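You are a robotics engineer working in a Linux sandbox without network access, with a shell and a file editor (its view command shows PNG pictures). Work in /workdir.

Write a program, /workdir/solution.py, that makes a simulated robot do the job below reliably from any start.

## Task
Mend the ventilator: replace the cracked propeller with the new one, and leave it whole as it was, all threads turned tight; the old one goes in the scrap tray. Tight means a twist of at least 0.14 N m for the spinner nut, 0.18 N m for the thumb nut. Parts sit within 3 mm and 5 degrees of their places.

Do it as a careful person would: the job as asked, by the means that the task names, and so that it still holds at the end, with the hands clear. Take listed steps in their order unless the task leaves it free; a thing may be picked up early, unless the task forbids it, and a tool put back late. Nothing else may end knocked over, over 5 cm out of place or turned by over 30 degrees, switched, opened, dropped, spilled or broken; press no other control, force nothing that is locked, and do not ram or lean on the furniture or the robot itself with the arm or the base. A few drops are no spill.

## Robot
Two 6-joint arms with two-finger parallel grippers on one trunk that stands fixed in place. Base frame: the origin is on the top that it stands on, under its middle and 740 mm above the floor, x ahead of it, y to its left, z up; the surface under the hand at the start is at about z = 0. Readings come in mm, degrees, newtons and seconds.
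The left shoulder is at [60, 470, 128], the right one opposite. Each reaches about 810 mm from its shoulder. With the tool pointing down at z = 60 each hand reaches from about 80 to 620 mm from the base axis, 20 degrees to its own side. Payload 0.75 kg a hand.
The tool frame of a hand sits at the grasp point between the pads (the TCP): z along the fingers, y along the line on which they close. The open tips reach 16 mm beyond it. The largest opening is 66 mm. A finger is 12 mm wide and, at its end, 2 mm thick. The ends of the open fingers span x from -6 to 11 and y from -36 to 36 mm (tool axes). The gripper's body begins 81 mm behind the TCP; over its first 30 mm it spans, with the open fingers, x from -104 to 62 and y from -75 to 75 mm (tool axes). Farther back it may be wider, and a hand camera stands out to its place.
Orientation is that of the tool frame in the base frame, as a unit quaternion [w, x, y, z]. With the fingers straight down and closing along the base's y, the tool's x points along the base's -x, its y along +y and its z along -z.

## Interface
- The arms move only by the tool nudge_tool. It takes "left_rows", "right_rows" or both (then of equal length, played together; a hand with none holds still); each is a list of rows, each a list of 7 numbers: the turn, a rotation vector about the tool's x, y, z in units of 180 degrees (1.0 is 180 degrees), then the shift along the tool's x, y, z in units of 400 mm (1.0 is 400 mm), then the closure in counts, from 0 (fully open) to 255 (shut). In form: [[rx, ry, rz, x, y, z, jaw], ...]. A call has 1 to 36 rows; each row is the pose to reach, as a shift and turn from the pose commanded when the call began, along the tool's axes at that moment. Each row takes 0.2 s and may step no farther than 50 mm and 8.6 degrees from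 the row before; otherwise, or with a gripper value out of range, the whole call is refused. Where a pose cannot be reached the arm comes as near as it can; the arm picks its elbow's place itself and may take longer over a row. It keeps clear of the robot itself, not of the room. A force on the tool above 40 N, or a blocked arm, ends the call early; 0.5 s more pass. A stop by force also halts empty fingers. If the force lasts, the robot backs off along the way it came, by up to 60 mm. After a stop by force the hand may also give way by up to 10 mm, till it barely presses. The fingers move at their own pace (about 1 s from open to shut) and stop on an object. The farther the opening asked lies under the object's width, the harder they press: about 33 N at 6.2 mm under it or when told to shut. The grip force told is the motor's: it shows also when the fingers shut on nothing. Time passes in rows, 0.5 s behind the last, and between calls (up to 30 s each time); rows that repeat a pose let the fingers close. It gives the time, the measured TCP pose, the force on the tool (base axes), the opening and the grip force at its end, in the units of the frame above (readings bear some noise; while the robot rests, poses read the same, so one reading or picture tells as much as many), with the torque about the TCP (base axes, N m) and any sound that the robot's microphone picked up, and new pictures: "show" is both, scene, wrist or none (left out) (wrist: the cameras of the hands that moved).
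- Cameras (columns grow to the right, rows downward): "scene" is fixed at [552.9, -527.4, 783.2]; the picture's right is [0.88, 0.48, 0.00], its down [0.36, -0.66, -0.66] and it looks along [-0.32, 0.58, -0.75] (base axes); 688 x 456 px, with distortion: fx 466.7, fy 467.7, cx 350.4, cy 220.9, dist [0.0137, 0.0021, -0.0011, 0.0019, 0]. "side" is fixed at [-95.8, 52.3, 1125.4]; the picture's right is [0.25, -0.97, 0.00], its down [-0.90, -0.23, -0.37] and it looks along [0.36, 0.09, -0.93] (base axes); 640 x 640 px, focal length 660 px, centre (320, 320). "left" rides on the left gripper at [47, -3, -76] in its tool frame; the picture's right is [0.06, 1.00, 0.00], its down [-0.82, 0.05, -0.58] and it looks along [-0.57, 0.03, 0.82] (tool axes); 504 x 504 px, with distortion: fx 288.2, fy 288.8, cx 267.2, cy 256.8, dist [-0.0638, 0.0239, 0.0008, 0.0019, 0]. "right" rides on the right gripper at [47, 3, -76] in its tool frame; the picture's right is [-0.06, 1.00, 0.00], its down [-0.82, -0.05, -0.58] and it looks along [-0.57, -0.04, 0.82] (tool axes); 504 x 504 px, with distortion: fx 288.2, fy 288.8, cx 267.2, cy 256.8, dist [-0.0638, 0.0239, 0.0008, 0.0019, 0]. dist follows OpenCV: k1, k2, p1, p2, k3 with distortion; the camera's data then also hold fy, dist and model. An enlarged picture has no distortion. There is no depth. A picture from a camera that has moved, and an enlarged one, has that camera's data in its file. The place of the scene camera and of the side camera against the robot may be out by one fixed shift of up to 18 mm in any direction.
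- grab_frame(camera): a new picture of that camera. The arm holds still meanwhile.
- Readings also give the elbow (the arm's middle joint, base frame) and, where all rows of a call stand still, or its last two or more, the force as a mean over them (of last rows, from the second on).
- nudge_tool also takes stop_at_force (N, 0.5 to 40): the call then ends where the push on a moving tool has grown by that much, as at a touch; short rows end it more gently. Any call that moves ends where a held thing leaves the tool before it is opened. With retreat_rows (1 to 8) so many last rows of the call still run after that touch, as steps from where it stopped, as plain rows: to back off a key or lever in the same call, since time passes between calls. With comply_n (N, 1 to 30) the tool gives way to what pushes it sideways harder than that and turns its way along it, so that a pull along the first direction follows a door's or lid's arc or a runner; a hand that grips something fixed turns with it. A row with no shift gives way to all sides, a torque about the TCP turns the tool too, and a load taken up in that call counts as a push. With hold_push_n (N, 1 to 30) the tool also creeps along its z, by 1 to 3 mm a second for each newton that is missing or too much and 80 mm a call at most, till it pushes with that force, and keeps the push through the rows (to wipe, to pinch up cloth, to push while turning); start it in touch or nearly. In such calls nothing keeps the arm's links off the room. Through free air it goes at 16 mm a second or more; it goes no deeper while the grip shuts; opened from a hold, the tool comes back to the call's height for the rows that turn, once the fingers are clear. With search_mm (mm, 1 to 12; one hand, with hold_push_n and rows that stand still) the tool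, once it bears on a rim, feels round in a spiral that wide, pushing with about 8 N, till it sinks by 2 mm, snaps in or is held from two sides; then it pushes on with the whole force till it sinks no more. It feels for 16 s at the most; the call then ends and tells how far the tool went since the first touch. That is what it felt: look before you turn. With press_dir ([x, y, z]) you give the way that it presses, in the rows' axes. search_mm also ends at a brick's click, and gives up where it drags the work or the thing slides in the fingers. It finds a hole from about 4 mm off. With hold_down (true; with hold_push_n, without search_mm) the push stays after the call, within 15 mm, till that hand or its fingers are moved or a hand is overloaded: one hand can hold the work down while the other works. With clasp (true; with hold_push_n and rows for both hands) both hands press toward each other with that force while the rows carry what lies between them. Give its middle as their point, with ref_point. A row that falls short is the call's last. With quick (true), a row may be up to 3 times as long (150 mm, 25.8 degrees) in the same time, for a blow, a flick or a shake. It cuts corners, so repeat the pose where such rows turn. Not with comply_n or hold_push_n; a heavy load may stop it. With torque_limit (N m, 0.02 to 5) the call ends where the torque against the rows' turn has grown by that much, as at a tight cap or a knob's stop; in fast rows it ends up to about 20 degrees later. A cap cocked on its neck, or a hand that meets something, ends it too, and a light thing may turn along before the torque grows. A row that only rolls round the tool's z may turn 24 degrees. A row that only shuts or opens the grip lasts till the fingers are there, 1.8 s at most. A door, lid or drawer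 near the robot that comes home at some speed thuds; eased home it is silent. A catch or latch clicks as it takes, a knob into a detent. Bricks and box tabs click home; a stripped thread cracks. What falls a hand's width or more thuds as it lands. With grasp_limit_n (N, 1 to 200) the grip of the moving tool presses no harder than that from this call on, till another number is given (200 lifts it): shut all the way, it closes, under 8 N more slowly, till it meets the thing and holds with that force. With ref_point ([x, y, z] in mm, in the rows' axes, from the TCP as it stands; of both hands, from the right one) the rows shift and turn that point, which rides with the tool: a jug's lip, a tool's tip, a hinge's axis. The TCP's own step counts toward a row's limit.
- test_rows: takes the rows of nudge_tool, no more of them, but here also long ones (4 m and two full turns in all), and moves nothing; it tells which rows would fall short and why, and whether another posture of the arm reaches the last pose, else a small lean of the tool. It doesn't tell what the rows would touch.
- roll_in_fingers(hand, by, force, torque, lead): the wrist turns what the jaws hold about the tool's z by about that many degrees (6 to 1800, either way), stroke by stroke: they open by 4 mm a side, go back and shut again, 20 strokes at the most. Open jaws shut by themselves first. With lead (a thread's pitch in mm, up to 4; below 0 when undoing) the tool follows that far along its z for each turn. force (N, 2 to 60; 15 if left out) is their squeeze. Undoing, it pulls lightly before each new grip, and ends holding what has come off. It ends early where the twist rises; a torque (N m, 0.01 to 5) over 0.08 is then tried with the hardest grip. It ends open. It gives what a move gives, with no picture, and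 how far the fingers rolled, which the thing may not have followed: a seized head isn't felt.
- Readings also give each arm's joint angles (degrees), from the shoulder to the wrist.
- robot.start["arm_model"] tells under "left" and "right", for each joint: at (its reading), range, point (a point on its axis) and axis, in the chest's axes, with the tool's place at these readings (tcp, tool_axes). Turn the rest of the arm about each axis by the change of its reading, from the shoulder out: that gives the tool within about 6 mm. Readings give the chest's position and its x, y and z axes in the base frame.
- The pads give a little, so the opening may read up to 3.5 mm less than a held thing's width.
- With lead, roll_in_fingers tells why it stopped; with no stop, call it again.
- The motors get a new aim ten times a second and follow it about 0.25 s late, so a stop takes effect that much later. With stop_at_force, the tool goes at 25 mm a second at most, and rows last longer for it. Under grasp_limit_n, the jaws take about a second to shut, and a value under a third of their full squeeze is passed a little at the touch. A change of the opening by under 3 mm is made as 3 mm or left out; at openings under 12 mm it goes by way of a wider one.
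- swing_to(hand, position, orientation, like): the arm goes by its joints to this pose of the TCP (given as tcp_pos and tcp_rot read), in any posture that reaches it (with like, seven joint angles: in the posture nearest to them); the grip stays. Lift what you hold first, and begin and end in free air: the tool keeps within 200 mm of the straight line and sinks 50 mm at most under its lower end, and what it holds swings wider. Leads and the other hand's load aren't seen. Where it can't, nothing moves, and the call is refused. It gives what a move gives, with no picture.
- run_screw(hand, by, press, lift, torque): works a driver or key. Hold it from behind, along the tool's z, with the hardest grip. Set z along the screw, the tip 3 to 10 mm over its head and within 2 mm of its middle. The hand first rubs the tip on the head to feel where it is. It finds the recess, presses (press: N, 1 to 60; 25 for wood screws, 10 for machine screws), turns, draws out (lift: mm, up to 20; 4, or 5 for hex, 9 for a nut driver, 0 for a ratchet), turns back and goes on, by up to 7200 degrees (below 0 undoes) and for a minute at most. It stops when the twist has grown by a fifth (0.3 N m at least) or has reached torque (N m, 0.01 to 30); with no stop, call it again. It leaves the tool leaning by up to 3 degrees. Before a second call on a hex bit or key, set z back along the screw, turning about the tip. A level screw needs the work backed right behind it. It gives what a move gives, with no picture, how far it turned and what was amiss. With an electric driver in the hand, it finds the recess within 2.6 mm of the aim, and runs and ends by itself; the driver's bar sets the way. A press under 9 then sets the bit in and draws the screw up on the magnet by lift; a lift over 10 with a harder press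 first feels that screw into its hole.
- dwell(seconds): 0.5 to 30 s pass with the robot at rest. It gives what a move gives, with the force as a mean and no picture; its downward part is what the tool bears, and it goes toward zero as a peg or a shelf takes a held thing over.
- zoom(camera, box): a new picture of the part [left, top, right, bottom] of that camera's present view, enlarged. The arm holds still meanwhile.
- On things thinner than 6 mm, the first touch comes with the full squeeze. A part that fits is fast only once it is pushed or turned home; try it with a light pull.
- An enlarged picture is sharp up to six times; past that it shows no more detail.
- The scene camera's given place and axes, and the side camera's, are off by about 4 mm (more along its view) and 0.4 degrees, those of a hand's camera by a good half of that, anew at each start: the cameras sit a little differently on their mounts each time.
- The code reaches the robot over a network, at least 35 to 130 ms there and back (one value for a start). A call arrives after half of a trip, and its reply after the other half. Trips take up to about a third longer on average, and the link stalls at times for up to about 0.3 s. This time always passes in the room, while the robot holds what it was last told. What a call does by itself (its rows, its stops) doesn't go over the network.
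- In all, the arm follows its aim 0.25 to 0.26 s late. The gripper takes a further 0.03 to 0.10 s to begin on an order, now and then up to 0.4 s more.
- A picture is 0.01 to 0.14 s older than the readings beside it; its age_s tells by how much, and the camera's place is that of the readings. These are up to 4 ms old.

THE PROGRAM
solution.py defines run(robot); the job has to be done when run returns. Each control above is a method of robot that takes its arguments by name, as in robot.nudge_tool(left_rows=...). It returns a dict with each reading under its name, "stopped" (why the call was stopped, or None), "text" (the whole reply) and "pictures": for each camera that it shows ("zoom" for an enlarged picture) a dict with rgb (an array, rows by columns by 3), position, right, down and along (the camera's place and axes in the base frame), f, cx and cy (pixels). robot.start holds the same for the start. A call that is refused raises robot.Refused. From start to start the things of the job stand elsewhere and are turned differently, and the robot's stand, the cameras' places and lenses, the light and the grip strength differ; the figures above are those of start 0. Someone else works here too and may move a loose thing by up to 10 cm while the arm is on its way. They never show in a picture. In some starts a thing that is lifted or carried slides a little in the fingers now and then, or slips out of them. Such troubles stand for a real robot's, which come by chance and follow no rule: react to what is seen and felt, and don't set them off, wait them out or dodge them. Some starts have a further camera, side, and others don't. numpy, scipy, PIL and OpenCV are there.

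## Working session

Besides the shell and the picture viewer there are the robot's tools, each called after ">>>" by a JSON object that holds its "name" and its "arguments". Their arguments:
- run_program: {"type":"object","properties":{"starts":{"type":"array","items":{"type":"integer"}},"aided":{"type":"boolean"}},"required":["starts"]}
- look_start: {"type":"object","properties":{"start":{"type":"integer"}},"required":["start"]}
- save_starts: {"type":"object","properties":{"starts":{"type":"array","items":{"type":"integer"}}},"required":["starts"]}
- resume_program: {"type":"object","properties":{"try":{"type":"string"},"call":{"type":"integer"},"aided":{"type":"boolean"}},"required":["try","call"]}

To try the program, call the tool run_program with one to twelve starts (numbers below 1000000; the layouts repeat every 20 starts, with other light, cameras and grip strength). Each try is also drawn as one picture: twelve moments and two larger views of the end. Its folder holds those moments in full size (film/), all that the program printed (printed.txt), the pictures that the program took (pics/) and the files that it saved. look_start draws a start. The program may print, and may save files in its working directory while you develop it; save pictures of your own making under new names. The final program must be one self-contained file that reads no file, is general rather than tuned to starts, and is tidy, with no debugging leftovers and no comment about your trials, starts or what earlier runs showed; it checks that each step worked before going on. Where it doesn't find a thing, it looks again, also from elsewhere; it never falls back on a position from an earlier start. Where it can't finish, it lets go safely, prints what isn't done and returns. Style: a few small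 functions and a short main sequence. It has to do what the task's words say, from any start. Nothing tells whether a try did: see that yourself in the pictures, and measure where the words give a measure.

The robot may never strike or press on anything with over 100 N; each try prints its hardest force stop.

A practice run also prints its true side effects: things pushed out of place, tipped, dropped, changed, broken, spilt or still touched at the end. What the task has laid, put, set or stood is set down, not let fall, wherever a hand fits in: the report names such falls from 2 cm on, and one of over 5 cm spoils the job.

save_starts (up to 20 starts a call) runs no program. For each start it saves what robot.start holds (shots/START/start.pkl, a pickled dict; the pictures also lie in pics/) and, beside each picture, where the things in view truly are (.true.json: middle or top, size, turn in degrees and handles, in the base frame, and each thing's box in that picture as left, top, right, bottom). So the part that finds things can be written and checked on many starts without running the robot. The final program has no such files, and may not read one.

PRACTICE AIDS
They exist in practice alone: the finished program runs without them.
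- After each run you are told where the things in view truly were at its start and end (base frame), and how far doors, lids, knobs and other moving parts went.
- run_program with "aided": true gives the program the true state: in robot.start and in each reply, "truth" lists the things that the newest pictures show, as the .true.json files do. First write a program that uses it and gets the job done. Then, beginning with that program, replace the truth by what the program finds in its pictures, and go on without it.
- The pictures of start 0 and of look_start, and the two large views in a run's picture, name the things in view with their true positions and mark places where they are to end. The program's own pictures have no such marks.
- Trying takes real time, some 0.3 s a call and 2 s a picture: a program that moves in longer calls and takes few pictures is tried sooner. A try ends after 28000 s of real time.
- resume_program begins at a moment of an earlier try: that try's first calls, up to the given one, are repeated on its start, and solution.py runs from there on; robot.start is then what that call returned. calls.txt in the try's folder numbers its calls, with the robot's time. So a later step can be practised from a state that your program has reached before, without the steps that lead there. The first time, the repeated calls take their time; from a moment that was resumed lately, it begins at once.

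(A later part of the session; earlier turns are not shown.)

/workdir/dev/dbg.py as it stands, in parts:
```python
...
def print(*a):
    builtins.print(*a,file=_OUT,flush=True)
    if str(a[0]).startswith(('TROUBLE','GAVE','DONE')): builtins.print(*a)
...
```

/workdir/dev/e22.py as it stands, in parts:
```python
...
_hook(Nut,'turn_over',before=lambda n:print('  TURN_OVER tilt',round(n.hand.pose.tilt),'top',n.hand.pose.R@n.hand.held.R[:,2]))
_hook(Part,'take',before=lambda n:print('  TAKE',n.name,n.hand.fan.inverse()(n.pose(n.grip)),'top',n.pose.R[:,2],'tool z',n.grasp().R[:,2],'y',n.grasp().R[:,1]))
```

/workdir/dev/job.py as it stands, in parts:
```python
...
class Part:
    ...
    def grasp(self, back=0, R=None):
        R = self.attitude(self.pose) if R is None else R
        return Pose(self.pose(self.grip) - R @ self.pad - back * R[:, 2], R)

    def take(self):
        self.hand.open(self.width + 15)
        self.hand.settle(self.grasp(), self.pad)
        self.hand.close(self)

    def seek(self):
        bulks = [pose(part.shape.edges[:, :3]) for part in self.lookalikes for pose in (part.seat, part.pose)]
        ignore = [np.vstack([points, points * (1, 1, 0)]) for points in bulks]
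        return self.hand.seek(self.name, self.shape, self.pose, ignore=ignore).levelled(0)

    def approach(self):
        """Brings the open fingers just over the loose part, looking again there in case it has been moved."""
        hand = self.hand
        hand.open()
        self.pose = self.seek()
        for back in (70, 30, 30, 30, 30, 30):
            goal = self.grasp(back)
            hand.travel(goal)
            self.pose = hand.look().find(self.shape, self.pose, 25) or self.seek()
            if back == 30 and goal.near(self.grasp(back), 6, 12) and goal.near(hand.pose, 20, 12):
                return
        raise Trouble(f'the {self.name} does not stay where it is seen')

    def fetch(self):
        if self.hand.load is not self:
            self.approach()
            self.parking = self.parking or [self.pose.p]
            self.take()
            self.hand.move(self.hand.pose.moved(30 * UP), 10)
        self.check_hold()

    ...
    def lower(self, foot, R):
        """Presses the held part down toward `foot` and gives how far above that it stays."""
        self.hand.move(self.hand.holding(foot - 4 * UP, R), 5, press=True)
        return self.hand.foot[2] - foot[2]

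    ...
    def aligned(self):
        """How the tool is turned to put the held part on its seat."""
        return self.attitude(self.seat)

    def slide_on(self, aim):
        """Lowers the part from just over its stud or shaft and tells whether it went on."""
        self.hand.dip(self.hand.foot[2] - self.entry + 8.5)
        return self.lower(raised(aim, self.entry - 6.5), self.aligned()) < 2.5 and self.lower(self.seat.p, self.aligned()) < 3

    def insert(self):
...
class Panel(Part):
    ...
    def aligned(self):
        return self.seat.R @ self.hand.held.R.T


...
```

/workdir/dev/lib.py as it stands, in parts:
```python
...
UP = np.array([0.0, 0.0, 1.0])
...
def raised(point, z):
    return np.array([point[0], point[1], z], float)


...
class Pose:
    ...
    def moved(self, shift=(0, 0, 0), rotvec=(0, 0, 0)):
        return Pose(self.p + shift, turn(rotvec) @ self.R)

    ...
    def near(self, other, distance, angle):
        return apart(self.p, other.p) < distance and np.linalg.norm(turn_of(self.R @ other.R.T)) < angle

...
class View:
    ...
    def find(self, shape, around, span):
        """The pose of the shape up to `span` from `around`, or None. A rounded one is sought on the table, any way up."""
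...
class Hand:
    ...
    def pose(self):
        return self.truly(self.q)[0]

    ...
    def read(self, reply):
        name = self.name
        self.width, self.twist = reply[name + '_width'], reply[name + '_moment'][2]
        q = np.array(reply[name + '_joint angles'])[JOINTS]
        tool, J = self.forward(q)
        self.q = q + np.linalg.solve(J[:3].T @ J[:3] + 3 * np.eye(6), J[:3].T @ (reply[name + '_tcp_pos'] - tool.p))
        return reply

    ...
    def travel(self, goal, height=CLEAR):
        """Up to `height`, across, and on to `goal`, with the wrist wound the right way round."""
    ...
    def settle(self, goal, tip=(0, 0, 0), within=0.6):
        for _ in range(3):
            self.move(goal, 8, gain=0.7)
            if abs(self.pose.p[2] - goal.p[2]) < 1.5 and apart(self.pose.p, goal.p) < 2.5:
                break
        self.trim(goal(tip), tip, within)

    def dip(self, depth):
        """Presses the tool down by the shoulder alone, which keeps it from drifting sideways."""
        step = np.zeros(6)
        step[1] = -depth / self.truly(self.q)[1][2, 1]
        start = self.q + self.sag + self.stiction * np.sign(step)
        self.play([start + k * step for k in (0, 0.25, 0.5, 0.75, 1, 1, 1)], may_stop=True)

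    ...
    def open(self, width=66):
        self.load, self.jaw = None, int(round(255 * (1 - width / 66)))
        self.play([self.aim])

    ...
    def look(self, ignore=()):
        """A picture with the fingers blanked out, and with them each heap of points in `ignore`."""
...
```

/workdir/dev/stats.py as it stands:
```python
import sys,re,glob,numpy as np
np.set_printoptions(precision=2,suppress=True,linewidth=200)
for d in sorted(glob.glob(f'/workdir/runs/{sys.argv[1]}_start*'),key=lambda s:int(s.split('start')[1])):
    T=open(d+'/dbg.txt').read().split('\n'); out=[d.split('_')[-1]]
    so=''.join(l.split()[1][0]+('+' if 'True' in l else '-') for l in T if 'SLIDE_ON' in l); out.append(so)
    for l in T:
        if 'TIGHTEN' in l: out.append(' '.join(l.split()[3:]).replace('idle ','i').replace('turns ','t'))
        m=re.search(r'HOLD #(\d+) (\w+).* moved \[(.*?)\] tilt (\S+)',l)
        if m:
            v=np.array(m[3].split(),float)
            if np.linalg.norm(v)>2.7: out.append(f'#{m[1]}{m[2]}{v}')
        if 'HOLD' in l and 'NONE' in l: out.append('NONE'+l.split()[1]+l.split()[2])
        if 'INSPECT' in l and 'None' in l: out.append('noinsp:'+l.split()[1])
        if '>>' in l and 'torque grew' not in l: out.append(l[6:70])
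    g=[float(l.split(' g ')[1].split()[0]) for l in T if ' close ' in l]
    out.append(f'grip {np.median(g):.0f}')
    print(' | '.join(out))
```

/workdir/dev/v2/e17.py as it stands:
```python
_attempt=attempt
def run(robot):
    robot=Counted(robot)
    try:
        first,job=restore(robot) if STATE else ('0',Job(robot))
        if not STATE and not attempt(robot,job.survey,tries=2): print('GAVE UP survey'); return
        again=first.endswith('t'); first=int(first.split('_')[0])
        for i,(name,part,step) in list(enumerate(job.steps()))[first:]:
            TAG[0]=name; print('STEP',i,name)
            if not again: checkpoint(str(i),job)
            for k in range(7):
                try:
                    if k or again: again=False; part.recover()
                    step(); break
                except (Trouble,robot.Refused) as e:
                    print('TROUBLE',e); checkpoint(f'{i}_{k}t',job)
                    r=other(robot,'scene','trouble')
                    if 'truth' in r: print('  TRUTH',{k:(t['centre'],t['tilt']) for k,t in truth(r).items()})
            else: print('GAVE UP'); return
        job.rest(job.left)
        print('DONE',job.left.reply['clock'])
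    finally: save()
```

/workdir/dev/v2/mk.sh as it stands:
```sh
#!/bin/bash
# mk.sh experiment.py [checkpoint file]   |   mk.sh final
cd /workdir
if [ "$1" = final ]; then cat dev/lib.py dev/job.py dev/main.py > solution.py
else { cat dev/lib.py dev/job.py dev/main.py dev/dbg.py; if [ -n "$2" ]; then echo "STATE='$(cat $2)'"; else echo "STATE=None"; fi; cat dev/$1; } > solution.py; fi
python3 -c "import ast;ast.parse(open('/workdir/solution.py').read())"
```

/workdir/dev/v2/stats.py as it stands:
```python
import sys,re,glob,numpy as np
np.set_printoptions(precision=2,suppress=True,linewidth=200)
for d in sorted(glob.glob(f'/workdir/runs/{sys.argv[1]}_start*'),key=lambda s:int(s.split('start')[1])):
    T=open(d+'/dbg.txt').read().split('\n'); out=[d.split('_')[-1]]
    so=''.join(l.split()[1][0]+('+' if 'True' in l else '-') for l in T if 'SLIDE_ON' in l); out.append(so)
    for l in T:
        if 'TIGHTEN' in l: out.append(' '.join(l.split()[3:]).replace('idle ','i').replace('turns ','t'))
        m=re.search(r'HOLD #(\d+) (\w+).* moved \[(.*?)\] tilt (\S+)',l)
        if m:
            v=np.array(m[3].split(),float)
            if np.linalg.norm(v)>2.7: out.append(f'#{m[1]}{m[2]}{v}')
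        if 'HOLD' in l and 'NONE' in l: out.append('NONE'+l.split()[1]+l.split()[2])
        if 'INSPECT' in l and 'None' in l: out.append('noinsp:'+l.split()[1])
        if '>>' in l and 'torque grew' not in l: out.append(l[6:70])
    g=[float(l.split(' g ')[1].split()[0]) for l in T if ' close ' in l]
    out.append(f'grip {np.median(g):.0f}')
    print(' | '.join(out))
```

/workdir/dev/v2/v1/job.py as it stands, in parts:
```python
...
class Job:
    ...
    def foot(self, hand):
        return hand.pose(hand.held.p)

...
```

```bash
cd /workdir; python3 - <<'E'
J=open('dev/job.py').read(); E=open('dev/e22.py').read()
def rep(s,a,b):
    assert s.count(a)==1,a
    return s.replace(a,b)
J=rep(J,"""    def take(self):
        self.hand.open(self.width + 15)
        self.hand.settle(self.grasp(), self.pad)
""","""    def take(self, R=None):
        self.hand.open(self.width + 15)
        self.hand.settle(self.grasp(R=R), self.pad)
""")
J=rep(J,'''        """Brings the open fingers just over the loose part, looking again there in case it has been moved."""''',
'''        """Brings the open fingers just over the loose part till it is seen to stay put, and gives how they are turned."""''')
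J=rep(J,"""            goal = self.grasp(back)
            hand.travel(goal)
            self.pose = hand.look().find(self.shape, self.pose, 25) or self.seek()
            if back == 30 and goal.near(self.grasp(back), 6, 12) and goal.near(hand.pose, 20, 12):
                return
""","""            goal, before = self.grasp(back), self.pose
            hand.travel(goal)
            self.pose = hand.look().find(self.shape, before, 25) or self.seek()
            shift = max(np.linalg.norm(self.pose(z * UP) - before(z * UP)) for z in (0, 25))
            if back == 30 and shift < 6 and goal.near(hand.pose, 20, 12):
                return goal.R
""")
J=rep(J,"""            self.approach()
            self.parking = self.parking or [self.pose.p]
            self.take()
""","""            R = self.approach()
            self.parking = self.parking or [self.pose.p]
            self.take(R)
""")
J=rep(J,"""        self.hand.dip(self.hand.foot[2] - self.entry + 8.5)
        return self.lower(raised(aim, self.entry - 6.5), self.aligned()) < 2.5 and self.lower(self.seat.p, self.aligned()) < 3
""","""        R = self.aligned()
        self.hand.dip(self.hand.foot[2] - self.entry + 8.5)
        entered = self.lower(raised(aim, self.entry - 6.5), R) < 2.5
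        return entered and any(self.lower(self.seat.p - deeper * UP, R) < 3 + deeper for deeper in (0, 4))
""")
E=E.replace("before=lambda n:print('  TAKE'","before=lambda n,R=None:print('  TAKE'")
open('dev/job.py','w').write(J); open('dev/e22.py','w').write(E)
E
dev/mk.sh e17.py
```

```text
(no output)
```

>>> {"name": "run_program", "arguments": {"starts": [220,221,222,223,224,225,226,227,229,231,232,216]}}

```text
start 220: the program ran to its end; ended at 814 s after 445 calls; force stops 0; side effects: none; picture: runs/055_start220/film.png
truly, at the start (base frame, mm): propeller middle [184.0, -102.0, 16.0], turned 41.0 degrees; louvre panel middle [307.0, 100.0, 105.0], turned -90.0 degrees; spinner nut middle [320.0, 100.0, 83.0], turned -90.0 degrees; thumb nut middle [213.0, 100.0, 100.0], turned -90.0 degrees; cracked propeller middle [321.0, 100.0, 54.0], turned -90.0 degrees; scrap tray top [420.0, -150.0, 4.0], turned -90.0 degrees; scrap tray middle [420.0, -150.0, 15.0], turned -90.0 degrees; fan leaflet middle [528.0, 476.0, 133.0], turned -94.0 degrees
truly, at the end (base frame, mm): propeller middle [320.0, 102.0, 54.0], turned 30.0 degrees; louvre panel middle [307.0, 101.0, 105.0], turned -90.0 degrees; spinner nut middle [320.0, 100.0, 83.0], turned -51.0 degrees; thumb nut middle [213.0, 100.0, 100.0], turned -94.0 degrees; cracked propeller middle [420.0, -147.0, 20.0], turned -113.0 degrees; scrap tray top [420.0, -150.0, 4.0], turned -90.0 degrees; scrap tray middle [420.0, -150.0, 15.0], turned -90.0 degrees; fan leaflet middle [528.0, 476.0, 133.0], turned -94.0 degrees
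DONE 813.9

start 221: the program ran to its end; ended at 783 s after 436 calls; force stops 0; side effects: none; picture: runs/055_start221/film.png
truly, at the start (base frame, mm): propeller middle [175.0, -71.0, 16.0], turned 162.0 degrees; louvre panel middle [407.0, 100.0, 105.0], turned -90.0 degrees; spinner nut middle [420.0, 100.0, 83.0], turned -90.0 degrees; thumb nut middle [313.0, 100.0, 100.0], turned -90.0 degrees; cracked propeller middle [421.0, 100.0, 54.0], turned -90.0 degrees; scrap tray top [520.0, -150.0, 4.0], turned -90.0 degrees; scrap tray middle [520.0, -150.0, 15.0], turned -90.0 degrees
truly, at the end (base frame, mm): propeller middle [419.0, 100.0, 54.0], turned 142.0 degrees; louvre panel middle [407.0, 100.0, 105.0], turned -90.0 degrees; spinner nut middle [420.0, 100.0, 83.0], turned -68.0 degrees; thumb nut middle [313.0, 100.0, 100.0], turned -93.0 degrees; cracked propeller middle [520.0, -144.0, 20.0], turned -112.0 degrees; scrap tray top [520.0, -150.0, 4.0], turned -90.0 degrees
DONE 782.6

start 222: the program ran to its end; ended at 750 s after 430 calls; force stops 0; side effects: none; picture: runs/055_start222/film.png
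truly, at the start (base frame, mm): propeller middle [174.0, -109.0, 16.0], turned 121.0 degrees; louvre panel middle [357.0, 100.0, 105.0], turned -90.0 degrees; spinner nut middle [370.0, 100.0, 83.0], turned -90.0 degrees; thumb nut middle [263.0, 100.0, 100.0], turned -90.0 degrees; cracked propeller middle [371.0, 100.0, 54.0], turned -90.0 degrees; scrap tray top [470.0, -150.0, 4.0], turned -90.0 degrees; scrap tray middle [470.0, -150.0, 15.0], turned -90.0 degrees
truly, at the end (base frame, mm): propeller middle [369.0, 101.0, 54.0], turned 109.0 degrees; louvre panel middle [357.0, 100.0, 105.0], turned -90.0 degrees; spinner nut middle [370.0, 100.0, 83.0], turned -75.0 degrees; thumb nut middle [263.0, 100.0, 100.0], turned -95.0 degrees; cracked propeller middle [474.0, -151.0, 20.0], turned -114.0 degrees; scrap tray top [470.0, -150.0, 4.0], turned -90.0 degrees; scrap tray middle [470.0, -150.0, 15.0], turned -90.0 degrees
DONE 749.9

start 223: the program ran to its end; ended at 756 s after 435 calls; force stops 0; side effects: none; picture: runs/055_start223/film.png
truly, at the start (base frame, mm): propeller middle [181.0, -140.0, 16.0], turned 112.0 degrees; louvre panel middle [357.0, 100.0, 105.0], turned -90.0 degrees; spinner nut middle [370.0, 100.0, 83.0], turned -90.0 degrees; thumb nut middle [263.0, 100.0, 100.0], turned -90.0 degrees; cracked propeller middle [371.0, 100.0, 54.0], turned -90.0 degrees; scrap tray top [470.0, -150.0, 4.0], turned -90.0 degrees; scrap tray middle [470.0, -150.0, 15.0], turned -90.0 degrees; fan leaflet middle [634.0, 333.0, 133.0], turned -92.0 degrees
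truly, at the end (base frame, mm): propeller middle [369.0, 101.0, 54.0], turned 102.0 degrees; louvre panel middle [358.0, 99.0, 105.0], turned -90.0 degrees; spinner nut middle [370.0, 100.0, 83.0], turned -59.0 degrees; thumb nut middle [263.0, 100.0, 100.0], turned -94.0 degrees; cracked propeller middle [472.0, -149.0, 20.0], turned -112.0 degrees; scrap tray top [470.0, -150.0, 4.0], turned -90.0 degrees; scrap tray middle [470.0, -150.0, 15.0], turned -90.0 degrees
DONE 756.4

start 224: the program ran to its end; ended at 811 s after 458 calls; force stops 1, the hardest at 40 N; side effects: none; picture: runs/055_start224/film.png
truly, at the start (base frame, mm): propeller middle [121.0, -186.0, 16.0], turned -105.0 degrees; louvre panel middle [207.0, 50.0, 105.0], turned -90.0 degrees; spinner nut middle [220.0, 50.0, 83.0], turned -90.0 degrees; thumb nut middle [113.0, 50.0, 100.0], turned -90.0 degrees; cracked propeller middle [221.0, 50.0, 54.0], turned -90.0 degrees; scrap tray top [320.0, -200.0, 4.0], turned -90.0 degrees; scrap tray middle [320.0, -200.0, 15.0], turned -90.0 degrees; fan leaflet middle [456.0, 418.0, 133.0], turned -106.0 degrees
truly, at the end (base frame, mm): propeller middle [221.0, 49.0, 54.0], turned -110.0 degrees; louvre panel middle [207.0, 51.0, 105.0], turned -90.0 degrees; spinner nut middle [220.0, 50.0, 83.0], turned -36.0 degrees; thumb nut middle [113.0, 50.0, 100.0], turned -134.0 degrees; cracked propeller middle [323.0, -199.0, 20.0], turned -118.0 degrees; scrap tray top [320.0, -200.0, 4.0], turned -90.0 degrees; scrap tray middle [320.0, -200.0, 15.0], turned -90.0 degrees; fan leaflet middle [456.0, 418.0, 133.0], turned -106.0 degrees
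TROUBLE the thumb nut slipped out of the fingers
DONE 811.3

start 225: the program ran to its end; ended at 784 s after 445 calls; force stops 0; side effects: none; picture: runs/055_start225/film.png
truly, at the start (base frame, mm): propeller middle [71.0, -181.0, 16.0], turned 35.0 degrees; louvre panel middle [257.0, 50.0, 105.0], turned -90.0 degrees; spinner nut middle [270.0, 50.0, 83.0], turned -90.0 degrees; thumb nut middle [163.0, 50.0, 100.0], turned -90.0 degrees; cracked propeller middle [271.0, 50.0, 54.0], turned -90.0 degrees; scrap tray top [370.0, -200.0, 4.0], turned -90.0 degrees; scrap tray middle [370.0, -200.0, 15.0], turned -90.0 degrees; fan leaflet middle [483.0, 399.0, 133.0], turned -103.0 degrees
truly, at the end (base frame, mm): propeller middle [270.0, 51.0, 54.0], turned 15.0 degrees; louvre panel middle [257.0, 51.0, 105.0], turned -90.0 degrees; spinner nut middle [270.0, 50.0, 83.0], turned -109.0 degrees; thumb nut middle [163.0, 50.0, 100.0], turned -94.0 degrees; cracked propeller middle [372.0, -199.0, 20.0], turned -116.0 degrees; scrap tray top [370.0, -200.0, 4.0], turned -90.0 degrees; scrap tray middle [370.0, -200.0, 15.0], turned -90.0 degrees; fan leaflet middle [483.0, 399.0, 133.0], turned -103.0 degrees
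DONE 784.1

start 226: the program ran to its end; ended at 738 s after 421 calls; force stops 0; side effects: none; picture: runs/055_start226/film.png
truly, at the start (base frame, mm): propeller middle [125.0, -180.0, 16.0], turned -140.0 degrees; louvre panel middle [257.0, 100.0, 105.0], turned -90.0 degrees; spinner nut middle [270.0, 100.0, 83.0], turned -90.0 degrees; thumb nut middle [163.0, 100.0, 100.0], turned -90.0 degrees; cracked propeller middle [271.0, 100.0, 54.0], turned -90.0 degrees; scrap tray top [370.0, -150.0, 4.0], turned -90.0 degrees; scrap tray middle [370.0, -150.0, 15.0], turned -90.0 degrees; fan leaflet middle [439.0, 457.0, 133.0], turned -77.0 degrees
truly, at the end (base frame, mm): propeller middle [270.0, 98.0, 54.0], turned -147.0 degrees; louvre panel middle [257.0, 101.0, 105.0], turned -90.0 degrees; spinner nut middle [270.0, 100.0, 83.0], turned -47.0 degrees; thumb nut middle [163.0, 100.0, 100.0], turned -97.0 degrees; cracked propeller middle [373.0, -149.0, 20.0], turned -114.0 degrees; scrap tray top [370.0, -150.0, 4.0], turned -90.0 degrees; fan leaflet middle [439.0, 457.0, 133.0], turned -77.0 degrees; scrap tray middle [370.0, -150.0, 15.0], turned -90.0 degrees
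DONE 738.3

start 227: the program ran to its end; ended at 786 s after 444 calls; force stops 0; side effects: none; picture: runs/055_start227/film.png
truly, at the start (base frame, mm): propeller middle [161.0, -123.0, 16.0], turned -151.0 degrees; louvre panel middle [357.0, 100.0, 105.0], turned -90.0 degrees; spinner nut middle [370.0, 100.0, 83.0], turned -90.0 degrees; thumb nut middle [263.0, 100.0, 100.0], turned -90.0 degrees; cracked propeller middle [371.0, 100.0, 54.0], turned -90.0 degrees; scrap tray top [470.0, -150.0, 4.0], turned -90.0 degrees; scrap tray middle [470.0, -150.0, 15.0], turned -90.0 degrees
truly, at the end (base frame, mm): propeller middle [370.0, 99.0, 54.0], turned -162.0 degrees; louvre panel middle [357.0, 101.0, 105.0], turned -90.0 degrees; spinner nut middle [370.0, 100.0, 83.0], turned -65.0 degrees; thumb nut middle [263.0, 100.0, 100.0], turned -96.0 degrees; cracked propeller middle [472.0, -148.0, 20.0], turned -113.0 degrees; scrap tray top [470.0, -150.0, 4.0], turned -90.0 degrees; scrap tray middle [470.0, -150.0, 15.0], turned -90.0 degrees
TROUBLE the louvre panel slipped out of the fingers
DONE 786.1

start 229: the program ran to its end; ended at 744 s after 425 calls; force stops 0; side effects: none; picture: runs/055_start229/film.png
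truly, at the start (base frame, mm): propeller middle [86.0, -179.0, 16.0], turned -112.0 degrees; louvre panel middle [207.0, 50.0, 105.0], turned -90.0 degrees; spinner nut middle [220.0, 50.0, 83.0], turned -90.0 degrees; thumb nut middle [113.0, 50.0, 100.0], turned -90.0 degrees; cracked propeller middle [221.0, 50.0, 54.0], turned -90.0 degrees; scrap tray top [320.0, -200.0, 4.0], turned -90.0 degrees; scrap tray middle [320.0, -200.0, 15.0], turned -90.0 degrees; fan leaflet middle [476.0, 256.0, 133.0], turned -91.0 degrees
truly, at the end (base frame, mm): propeller middle [221.0, 49.0, 54.0], turned -124.0 degrees; louvre panel middle [207.0, 50.0, 105.0], turned -90.0 degrees; spinner nut middle [220.0, 50.0, 83.0], turned -70.0 degrees; thumb nut middle [113.0, 50.0, 100.0], turned -59.0 degrees; cracked propeller middle [323.0, -198.0, 20.0], turned -116.0 degrees; scrap tray top [320.0, -200.0, 4.0], turned -90.0 degrees; scrap tray middle [320.0, -200.0, 15.0], turned -90.0 degrees; fan leaflet middle [476.0, 256.0, 133.0], turned -91.0 degrees
DONE 743.6

start 231: the program ran to its end; ended at 817 s after 470 calls; force stops 0; side effects: none; picture: runs/055_start231/film.png
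truly, at the start (base frame, mm): propeller middle [168.0, -111.0, 16.0], turned -20.0 degrees; louvre panel middle [357.0, 100.0, 105.0], turned -90.0 degrees; spinner nut middle [370.0, 100.0, 83.0], turned -90.0 degrees; thumb nut middle [263.0, 100.0, 100.0], turned -90.0 degrees; cracked propeller middle [371.0, 100.0, 54.0], turned -90.0 degrees; scrap tray top [470.0, -150.0, 4.0], turned -90.0 degrees; scrap tray middle [470.0, -150.0, 15.0], turned -90.0 degrees
truly, at the end (base frame, mm): propeller middle [371.0, 101.0, 54.0], turned -32.0 degrees; louvre panel middle [357.0, 100.0, 105.0], turned -90.0 degrees; spinner nut middle [370.0, 100.0, 83.0], turned -59.0 degrees; thumb nut middle [263.0, 100.0, 100.0], turned -129.0 degrees; cracked propeller middle [470.0, -150.0, 20.0], turned -113.0 degrees; scrap tray top [470.0, -150.0, 4.0], turned -90.0 degrees; scrap tray middle [470.0, -150.0, 15.0], turned -90.0 degrees
DONE 816.8

start 232: the program ran to its end; ended at 860 s after 475 calls; force stops 0; side effects: none; picture: runs/055_start232/film.png
truly, at the start (base frame, mm): propeller middle [188.0, -45.0, 16.0], turned -70.0 degrees; louvre panel middle [407.0, 100.0, 105.0], turned -90.0 degrees; spinner nut middle [420.0, 100.0, 83.0], turned -90.0 degrees; thumb nut middle [313.0, 100.0, 100.0], turned -90.0 degrees; cracked propeller middle [421.0, 100.0, 54.0], turned -90.0 degrees; scrap tray top [520.0, -150.0, 4.0], turned -90.0 degrees; scrap tray middle [520.0, -150.0, 15.0], turned -90.0 degrees; fan leaflet middle [701.0, 286.0, 133.0], turned -87.0 degrees
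truly, at the end (base frame, mm): propeller middle [422.0, 100.0, 54.0], turned -85.0 degrees; louvre panel middle [407.0, 100.0, 105.0], turned -90.0 degrees; spinner nut middle [420.0, 100.0, 83.0], turned -105.0 degrees; thumb nut middle [313.0, 100.0, 100.0], turned -95.0 degrees; cracked propeller middle [522.0, -148.0, 20.0], turned -112.0 degrees; scrap tray top [520.0, -150.0, 4.0], turned -90.0 degrees
TROUBLE the spinner nut slipped out of the fingers
TROUBLE the louvre panel slipped out of the fingers
DONE 859.5

start 216: the program ran to its end; ended at 800 s after 439 calls; force stops 0; side effects: none; picture: runs/055_start216/film.png
truly, at the start (base frame, mm): propeller middle [171.0, -41.0, 16.0], turned 64.0 degrees; louvre panel middle [407.0, 50.0, 105.0], turned -90.0 degrees; spinner nut middle [420.0, 50.0, 83.0], turned -90.0 degrees; thumb nut middle [313.0, 50.0, 100.0], turned -90.0 degrees; cracked propeller middle [421.0, 50.0, 54.0], turned -90.0 degrees; scrap tray top [520.0, -200.0, 4.0], turned -90.0 degrees; scrap tray middle [520.0, -200.0, 15.0], turned -90.0 degrees; fan leaflet middle [587.0, 439.0, 133.0], turned -76.0 degrees
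truly, at the end (base frame, mm): propeller middle [419.0, 51.0, 54.0], turned 44.0 degrees; louvre panel middle [407.0, 50.0, 105.0], turned -90.0 degrees; spinner nut middle [420.0, 50.0, 83.0], turned -79.0 degrees; thumb nut middle [313.0, 50.0, 100.0], turned -110.0 degrees; cracked propeller middle [521.0, -199.0, 20.0], turned -114.0 degrees; scrap tray top [520.0, -200.0, 4.0], turned -90.0 degrees; scrap tray middle [520.0, -200.0, 15.0], turned -90.0 degrees
DONE 799.8
```

```bash
cd /workdir; python3 dev/stats.py 055 | cut -c1-250; for s in 224 227 232; do echo == $s; grep -B4 -A8 "slipped" runs/055_start$s/dbg.txt | grep -v CHECKP | cut -c1-140; done; grep -B5 -A3 "passed its limit" runs/055_start224/dbg.txt | cut -c1-150
```

```text
start216 | n+s+l+t+ | #23cracked[ 0.4  -0.7   2.66] | True i0.03 t-0.02 | True i0.04 t-0.16 | grip 33
start220 | n+s+l+t+ | True i0.05 t0.02 | True i0.03 t-0.11 | grip 33
start221 | n+s+l+t+ | NONE#23cracked | True i0.04 t0.03 | NONE#46louvre | True i0.01 t-0.12 | grip 33
start222 | n+s+l+t+ | True i0.04 t0.03 | True i0.03 t-0.11 | grip 33
start223 | n+s+l+t+ | True i0.02 t0.0 | True i0.02 t-0.1 | grip 33
start224 | n+s+l+t+ | stopped in row 8 (left hand): the force on the tool passed its l | #20louvre[ 4.55  0.18 -0.74] | True i0.06 t0.02 | True i0.02 t-0.12 | grip 30
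start225 | n+s+l+t-t+ | #19spinner[ 0.38 -1.73  3.04] | #20spinner[ 1.25  0.12 -3.08] | True i0.04 t0.03 | NONE#43louvre | True i0.02 t-0.1 | grip 33
start226 | n+s+l+t+ | True i0.05 t0.03 | NONE#43louvre | True i0.05 t-0.1 | grip 33
start227 | n+s+l+t+ | stopped in row 9 (left hand): the held thing left the tool; the  | True i0.03 t0.02 | True i0.065 t-0.14 | grip 33
start229 | n+s+l+t+ | NONE#18louvre | #19louvre[ 3.48  0.21 -0.26] | True i0.05 t-0.02 | True i0.03 t-0.1 | grip 29
start231 | n+s+l+t-t+ | NONE#18louvre | True i0.05 t0.03 | True i0.03 t-0.07 | grip 31
start232 | n-n+s+l+t+ | stopped in row 6 (left hand): the held thing left the tool; the  | True i0.04 t0.03 | stopped in row 7 (left hand): the held thing left the tool; the  | noinsp:louvre | True i0.035 t-0.13 | grip 33
== 224
  l trim c89 miss [ 0.12 -0.04 -0.01]
  l trim c89 miss [ 0.12 -0.04 -0.01]
  l close thumb nut w 25.6 g 29.6 held [-0.07  0.19 20.85]
   >> stopped in row 8 (left hand): the force on the tool passed its limit at 40 N (the readings are from after the stop); the commanded pos
TROUBLE the thumb nut slipped out of the fingers
  l move t=177.1 c95 to [109.16  60.94 160.  ] miss [-2.43 -1.03 -5.93] rot [ 0.11  1.45 -0.25] F [ 0.9 -2.7  0.1] w 46.2 
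  l move t=181.6 c98 to [103.95  47.77 160.  ] miss [-3.25 -1.99 -1.24] rot [-0.34  1.05 -0.07] F [ 0.3 -3.4  0.4] w 66.0 
  l move t=183.2 c99 to [103.95  47.77 146.  ] miss [-1.65 -0.74  1.05] rot [-0.6   0.53  0.07] F [-0.7  0.8 -0.5] w 66.0 
   fit #15 THUMB_NUT [103.93  47.6   96.45] rot [ 0.    0.   -1.01] moved [-0.02 -0.16  6.45] hits 92 1.00
   fit #15 THUMB_NUT [103.93  47.6   96.45] rot [ 0.    0.   -1.01] moved [-0.02 -0.16  3.45] hits 92 1.00
   fit #15 THUMB_NUT [103.93  47.6   96.45] rot [ 0.    0.   -1.01] moved [-0.02 -0.16  0.45] hits 92 1.00
  INSPECT thumb nut [-0.02 -0.16  6.45] tilt 0.0 hits 92 1.00
== 227
  l move t=173.9 c92 to [368.82 105.4  122.71] miss [-0.93  0.69 -1.16] rot [ 0.17 -0.    0.07] F [-1.   1.5 -1.4] w 28.0 
  l trim c95 miss [0.06 0.38 0.06]
  l close louvre panel w 13.2 g 33.1 held [-6.74 -0.31 38.19]
   >> stopped in row 9 (left hand): the held thing left the tool; the commanded pose is now the measured one
TROUBLE the louvre panel slipped out of the fingers
  l move t=184.8 c101 to [370.   105.54 160.  ] miss [ 0.66  1.22 -0.52] rot [ 0.37 -0.09  0.02] F [ 2.3 -2.4  1.9] w 33.0 
  l move t=187.6 c103 to [368.83 105.62 158.  ] miss [ 0.99  0.52 -3.28] rot [0.32 0.25 0.07] F [ 2.6 -2.2  0.2] w 66.0 
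   find #18 PANEL [376.13 105.65  84.91] rot [ 0.04 -0.04  0.44] moved [ 0.29 -0.05 -0.09] hits 215 0.87
  INSPECT louvre panel [ 0.29 -0.05 -0.09] tilt 0.1 hits 215 0.87
  l move t=190.3 c106 to [368.83 105.62 158.  ] miss [ 0.08  0.33 -2.56] rot [0.42 0.22 0.14] F [ 0.8 -0.2 -1. ] w 66.0 
   find #19 PANEL [376.16 105.56  84.96] rot [ 0.08 -0.09  0.52] moved [ 0.33 -0.14 -0.04] hits 216 0.86
  INSPECT louvre panel [ 0.33 -0.14 -0.04] tilt 0.1 hits 216 0.86
== 232
  l trim c156 miss [ 0.2  -0.11 -1.46]
  l trim c156 miss [ 0.2  -0.11 -1.46]
  l close spinner nut w 29.1 g 32.5 held [-0.31  0.1  19.04]
   >> stopped in row 6 (left hand): the held thing left the tool; the commanded pose is now the measured one
TROUBLE the spinner nut slipped out of the fingers
  l move t=298.6 c162 to [436.01 123.77 145.26] miss [-1.86  0.26 -4.98] rot [0.36 0.49 0.06] F [ 2.8 -2.2 -1. ] w 49.9 
  l move t=301.1 c164 to [434.25 124.02 160.  ] miss [-0.91  0.1   0.26] rot [-0.06  0.22  0.1 ] F [-0.9  1.4 -1.8] w 65.8 
  l move t=305.8 c165 to [418.43 100.74 160.  ] miss [-0.31  1.02  1.82] rot [-0.05 -0.09  0.05] F [-3.8  4.2 -2.8] w 65.8 
  l move t=307.6 c166 to [418.43 100.74 125.5 ] miss [0.67 0.43 3.72] rot [-0.21 -0.26  0.08] F [ 1.6 -0.8 -0.1] w 65.8 
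   fit #21 SPINNER [418.38 100.77  77.34] rot [-0.   -0.    0.08] moved [-0.05  0.03  7.34] hits 60 0.91
   fit #21 SPINNER [418.38 100.77  77.35] rot [-0.   -0.    0.08] moved [-0.05  0.03  4.35] hits 60 0.91
   fit #21 SPINNER [418.38 100.77  77.36] rot [-0.   -0.    0.08] moved [-0.05  0.03  1.36] hits 61 0.92
--
  l move t=637.9 c352 to [147.59 198.96  38.11] miss [0.84 0.66 0.41] rot [ 0.18 -0.08 -0.14] F [ 0.9 -1.1 -2.2] w 28.6 
  l trim c353 miss [0.43 0.36 0.51]
  l close louvre panel w 13.5 g 33.1 held [-6.39 -0.25 38.61]
   >> stopped in row 7 (left hand): the held thing left the tool; the commanded pose is now the measured one
TROUBLE the louvre panel slipped out of the fingers
  l move t=646.9 c359 to [149.75 200.28 119.76] miss [1.7  2.54 1.01] rot [-0.47  0.6  -1.39] F [ 0.6 -1.6  2.2] w 33.0 
  l move t=650.0 c361 to [151.42 202.82 160.  ] miss [ 0.66  1.15 -0.37] rot [-0.22  0.4  -1.57] F [ 1.1 -2.7  2.3] w 66.0 
  l move t=653.9 c362 to [411.43 100.73 158.  ] miss [ 0.06 -0.12 -4.45] rot [ 0.44  0.53 -1.33] F [-0.8  0.8 -0.3] w 66.0 
   find #47 PANEL NONE
  l move t=656.2 c364 to [411.43 100.73 183.  ] miss [-0.31  0.03  0.62] rot [ 0.01  0.23 -0.94] F [-6.8  7.4 -4. ] w 66.0 
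   find #48 PANEL NONE
  INSPECT louvre panel None
  l move t=162.6 c85 to [103.58  47.39 125.83] miss [ 0.22  0.18 -5.87] rot [0.45 0.02 0.15] F [ 1.4 -5.  -7.3] w 25.2 PRESS
  l move t=169.6 c89 to [103.66  47.69 117.  ] miss [ 0.12 -0.04 -0.01] rot [ 0.09 -0.29 -0.03] F [ 1.  -4.4  2. ] w 35.2 
  l trim c89 miss [ 0.12 -0.04 -0.01]
  l trim c89 miss [ 0.12 -0.04 -0.01]
  l close thumb nut w 25.6 g 29.6 held [-0.07  0.19 20.85]
   >> stopped in row 8 (left hand): the force on the tool passed its limit at 40 N (the readings are from after the stop); the commanded pose is now t
TROUBLE the thumb nut slipped out of the fingers
CHECKPOINT 0_0t call 91
  l move t=177.1 c95 to [109.16  60.94 160.  ] miss [-2.43 -1.03 -5.93] rot [ 0.11  1.45 -0.25] F [ 0.9 -2.7  0.1] w 46.2 
```

```bash
cd /workdir; grep -B22 "passed its limit" runs/055_start224/dbg.txt | grep -v trim | cut -c1-140; grep -A22 "INSPECT thumb" runs/055_start224/dbg.txt | head -24| grep -v -E "trim|fit" | cut -c1-140; echo;  grep -m1 -B22 "held thing left" runs/055_start232/dbg.txt | grep -v trim | cut -c1-140
```

```text
  l close thumb nut w 25.6 g 30.0 held [ 0.03  0.05 18.88]
  l roll -330 t=123.9 q6 164.7 a-q 0.30 Mz -0.04 p [103.96  47.62 112.77] F [0.4 1.9 2.3] w 25.2 
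  l move t=130.9 c68 to [103.78  47.68 115.58] miss [ 0.58  0.35 -1.64] rot [ 0.23 -0.06 -0.  ] F [-0.3  2.4 -0.4] w 35.2 
  l move t=132.5 c69 to [103.78  47.68 115.58] miss [-0.23 -0.85 -0.23] rot [ 0.03  0.01 -0.06] F [-0.7 -2.   1.2] w 35.2 
  l close thumb nut w 25.6 g 29.6 held [-0.78  0.09 20.75]
  l roll -329 t=137.1 q6 164.7 a-q 0.30 Mz -0.01 p [103.57  46.77 115.44] F [ 1.1 -5.1  5.7] w 25.2 
  l close thumb nut w 25.6 g 30.9 held [-0.83  0.2  19.38]
  l roll -330 t=148.2 q6 164.7 a-q 0.30 Mz -0.03 p [103.57  47.28 115.29] F [0.1 1.7 1.7] w 25.2 
  l move t=149.6 c78 to [103.57  47.28 125.29] miss [ 0.15  0.18 -6.99] rot [0.3  0.01 0.33] F [ 1.1 -4.6 -6.3] w 25.2 PRESS
  l move t=156.6 c82 to [103.71  47.7  117.  ] miss [ 0.16 -0.43 -1.47] rot [ 0.03 -0.12 -0.03] F [ 0.  -2.8  0. ] w 35.2 
  l close thumb nut w 25.6 g 30.2 held [-0.49  0.6  19.62]
  l roll -329 t=161.2 q6 164.7 a-q 0.30 Mz -0.03 p [103.58  47.39 115.83] F [ 0.4 -2.9  0.5] w 25.2 
  l move t=162.6 c85 to [103.58  47.39 125.83] miss [ 0.22  0.18 -5.87] rot [0.45 0.02 0.15] F [ 1.4 -5.  -7.3] w 25.2 PRESS
  l move t=169.6 c89 to [103.66  47.69 117.  ] miss [ 0.12 -0.04 -0.01] rot [ 0.09 -0.29 -0.03] F [ 1.  -4.4  2. ] w 35.2 
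  l close thumb nut w 25.6 g 29.6 held [-0.07  0.19 20.85]
   >> stopped in row 8 (left hand): the force on the tool passed its limit at 40 N (the readings are from after the stop); the commanded pos
  INSPECT thumb nut [-0.02 -0.16  6.45] tilt 0.0 hits 92 1.00
  l move t=185.0 c101 to [103.95  47.77 152.  ] miss [-0.92 -0.42  1.46] rot [-0.09  0.38  0.03] F [ 0.   2.9 -1.6] w 66.0 
  l move t=188.4 c103 to [103.95  47.77 117.  ] miss [-0.15 -2.51  2.42] rot [-0.53  0.22  0.06] F [ 0.6 -1.6  0.9] w 41.0 
  l move t=190.0 c104 to [103.95  47.77 117.  ] miss [-1.14 -1.29  1.3 ] rot [-0.24  0.06 -0.19] F [ 0.6 -5.3  2.4] w 41.0 
  l close thumb nut w 25.6 g 30.0 held [-0.07  0.53 22.22]
  l close thumb nut w 25.4 g 30.2 held [-0.16 -0.23 21.94]
  l roll -330 t=201.6 q6 164.1 a-q 0.90 Mz -0.01 p [103.9   47.37 118.15] F [-0.5  1.4 -0.3] w 25.4 
  l move t=202.9 c112 to [103.9   47.37 128.15] miss [-0.39 -0.17 -1.2 ] rot [0.37 0.14 0.01] F [ 0.1 -7.  -1.9] w 25.4 PRESS
  l move t=204.9 c113 to [103.74  47.66 149.94] miss [ 0.52 -0.1  -3.18] rot [0.38 0.12 0.04] F [ 0.3 -5.6  1.1] w 25.4 
  HOLD #16 thumb nut moved [-0.33 -0.65  0.25] tilt 0.4 at [104.09  47.16 125.08] 
  l move t=209.8 c115 to [119.7  227.54 149.69] miss [ 0.04  2.37 -1.95] rot [-0.41  0.33 -0.03] F [ 1.  -0.6 -0.9] w 25.2 
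  l move t=212.0 c116 to [119.7  227.54  56.69] miss [-0.03 -1.83 -0.47] rot [-0.54 -0.02 -0.07] F [-0.2  1.3 -1.8] w 25.2 
  HOLD #17 thumb nut moved [0.08 0.05 0.18] tilt 0.5 at [119.19 225.55  34.71] 
  l move t=215.1 c118 to [119.62 227.49  17.51] miss [-1.73 -3.4   3.88] rot [-0.28  0.02 -0.15] F [-2.3  7.  21.8] w 25.2 PRESS
  l move t=218.9 c121 to [115.88 223.24  56.51] miss [-1.52  0.3  -0.79] rot [ 0.09  0.15 -0.09] F [-0.1  3.  -2.8] w 40.2 
STEP 1 take the louvre panel off
CHECKPOINT 1 call 121
  l move t=222.5 c123 to [114.28 223.13 160.  ] miss [ 1.49  2.74 -0.55] rot [0.02 0.01 0.09] F [-0.5  2.  -1. ] w 66.0 
  l move t=225.7 c124 to [203.93  46.   158.  ] miss [-2.43 -0.17  0.59] rot [0.16 0.16 0.27] F [-1.5  4.  -2.2] w 66.0 
   find #18 PANEL [211.52  44.71  85.21] rot [ 0.12 -0.06 -0.91] moved [ 0.59 -1.16  0.21] hits 243 0.88
  INSPECT louvre panel [ 0.59 -1.16  0.21] tilt 0.1 hits 243 0.88
--

  l roll -330 t=237.2 q6 164.2 a-q 0.80 Mz -0.02 p [418.44 100.62  91.23] F [ 2.7 -1.9  5.3] w 30.7 
  l move t=244.8 c132 to [418.41 100.79  93.94] miss [-0.52 -0.18  0.7 ] rot [ 0.09  0.11 -0.38] F [ 3.  -2.9  2.4] w 40.8 
  l close spinner nut w 29.6 g 33.0 held [ 0.19 -0.39 21.09]
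  l roll -329 t=249.3 q6 164.2 a-q 0.80 Mz -0.02 p [418.06 100.82  95.22] F [ 2.1 -2.7  5.9] w 29.4 
  l close spinner nut w 29.6 g 33.1 held [ 0.87 -0.06 19.64]
  l roll -330 t=259.9 q6 164.1 a-q 0.90 Mz -0.02 p [418.46 101.09  95.04] F [-5.4  4.1 -0.5] w 29.1 
  l move t=267.6 c143 to [418.45 100.77  96.23] miss [-1.12  1.45 -0.67] rot [ 0.31  0.28 -0.1 ] F [-5.6  4.9 -2.8] w 40.0 
  l close spinner nut w 30.7 g 33.0 held [-0.63 -0.29 20.52]
  l roll -329 t=273.0 q6 164.0 a-q 1.00 Mz -0.03 p [418.66 100.2   97.23] F [-5.5  4.  -0.1] w 30.7 
  l close spinner nut w 30.2 g 32.6 held [-0.57 -0.33 20.26]
  l roll -330 t=282.8 q6 164.4 a-q 0.60 Mz -0.05 p [419.29  99.57  99.13] F [ 1.1 -1.1  2.2] w 29.6 
  l move t=284.1 c152 to [419.29  99.57 109.13] miss [-0.71  0.52 -5.59] rot [0.3  0.3  0.38] F [-0.4  0.3 -3.3] w 29.6 PRESS
  l move t=291.0 c156 to [418.44 100.81  98.  ] miss [ 0.2  -0.11 -1.46] rot [ 0.   -0.05 -0.18] F [ 0.1  0.1 -0.5] w 40.6 
  l close spinner nut w 29.1 g 32.5 held [-0.31  0.1  19.04]
   >> stopped in row 6 (left hand): the held thing left the tool; the commanded pose is now the measured one
```

```bash
cd /workdir; ls; ls dev; wc -l dev/*.py; cat dev/mk.sh
```

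```text
dev
pics
runs
shots
solution.py
start0
ba.py
base0.py
base1.py
cal1.py
cal2.py
cal3.py
cal4.py
dbg.py
drop.sh
e1.py
e10.py
e11.py
e12.py
e13.py
e14.py
e15.py
e16.py
e17.py
e18.py
e19.py
e2.py
e20.py
e21.py
e22.py
e23.py
e3.py
e4.py
e5.py
e6.py
e7.py
e8.py
e9.py
g.sh
job.py
lib.py
lib_old.py
main.py
mk.sh
off.py
servo1.py
sheet.py
stats.py
trk0.py
v1
v2
v3
vis0.py
    16 dev/ba.py
    41 dev/base0.py
    62 dev/base1.py
    20 dev/cal1.py
    27 dev/cal2.py
    31 dev/cal3.py
    19 dev/cal4.py
   127 dev/dbg.py
    19 dev/e1.py
    35 dev/e10.py
    20 dev/e11.py
    38 dev/e12.py
    14 dev/e13.py
    19 dev/e14.py
    16 dev/e15.py
    29 dev/e16.py
    22 dev/e17.py
    15 dev/e18.py
    24 dev/e19.py
    17 dev/e2.py
    12 dev/e20.py
    21 dev/e21.py
    29 dev/e22.py
    14 dev/e23.py
    12 dev/e3.py
    20 dev/e4.py
    20 dev/e5.py
    10 dev/e6.py
    16 dev/e7.py
    26 dev/e8.py
    18 dev/e9.py
   406 dev/job.py
   582 dev/lib.py
   303 dev/lib_old.py
    24 dev/main.py
    47 dev/off.py
    17 dev/servo1.py
    16 dev/sheet.py
    17 dev/stats.py
    77 dev/trk0.py
    31 dev/vis0.py
  2329 total
#!/bin/bash
# mk.sh experiment.py [checkpoint file]   |   mk.sh final
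cd /workdir
if [ "$1" = final ]; then cat dev/lib.py dev/job.py dev/main.py > solution.py
else { cat dev/lib.py dev/job.py dev/main.py dev/dbg.py; if [ -n "$2" ]; then echo "STATE='$(cat $2)'"; else echo "STATE=None"; fi; cat dev/$1; } > solution.py; fi
python3 -c "import ast;ast.parse(open('/workdir/solution.py').read())"
```

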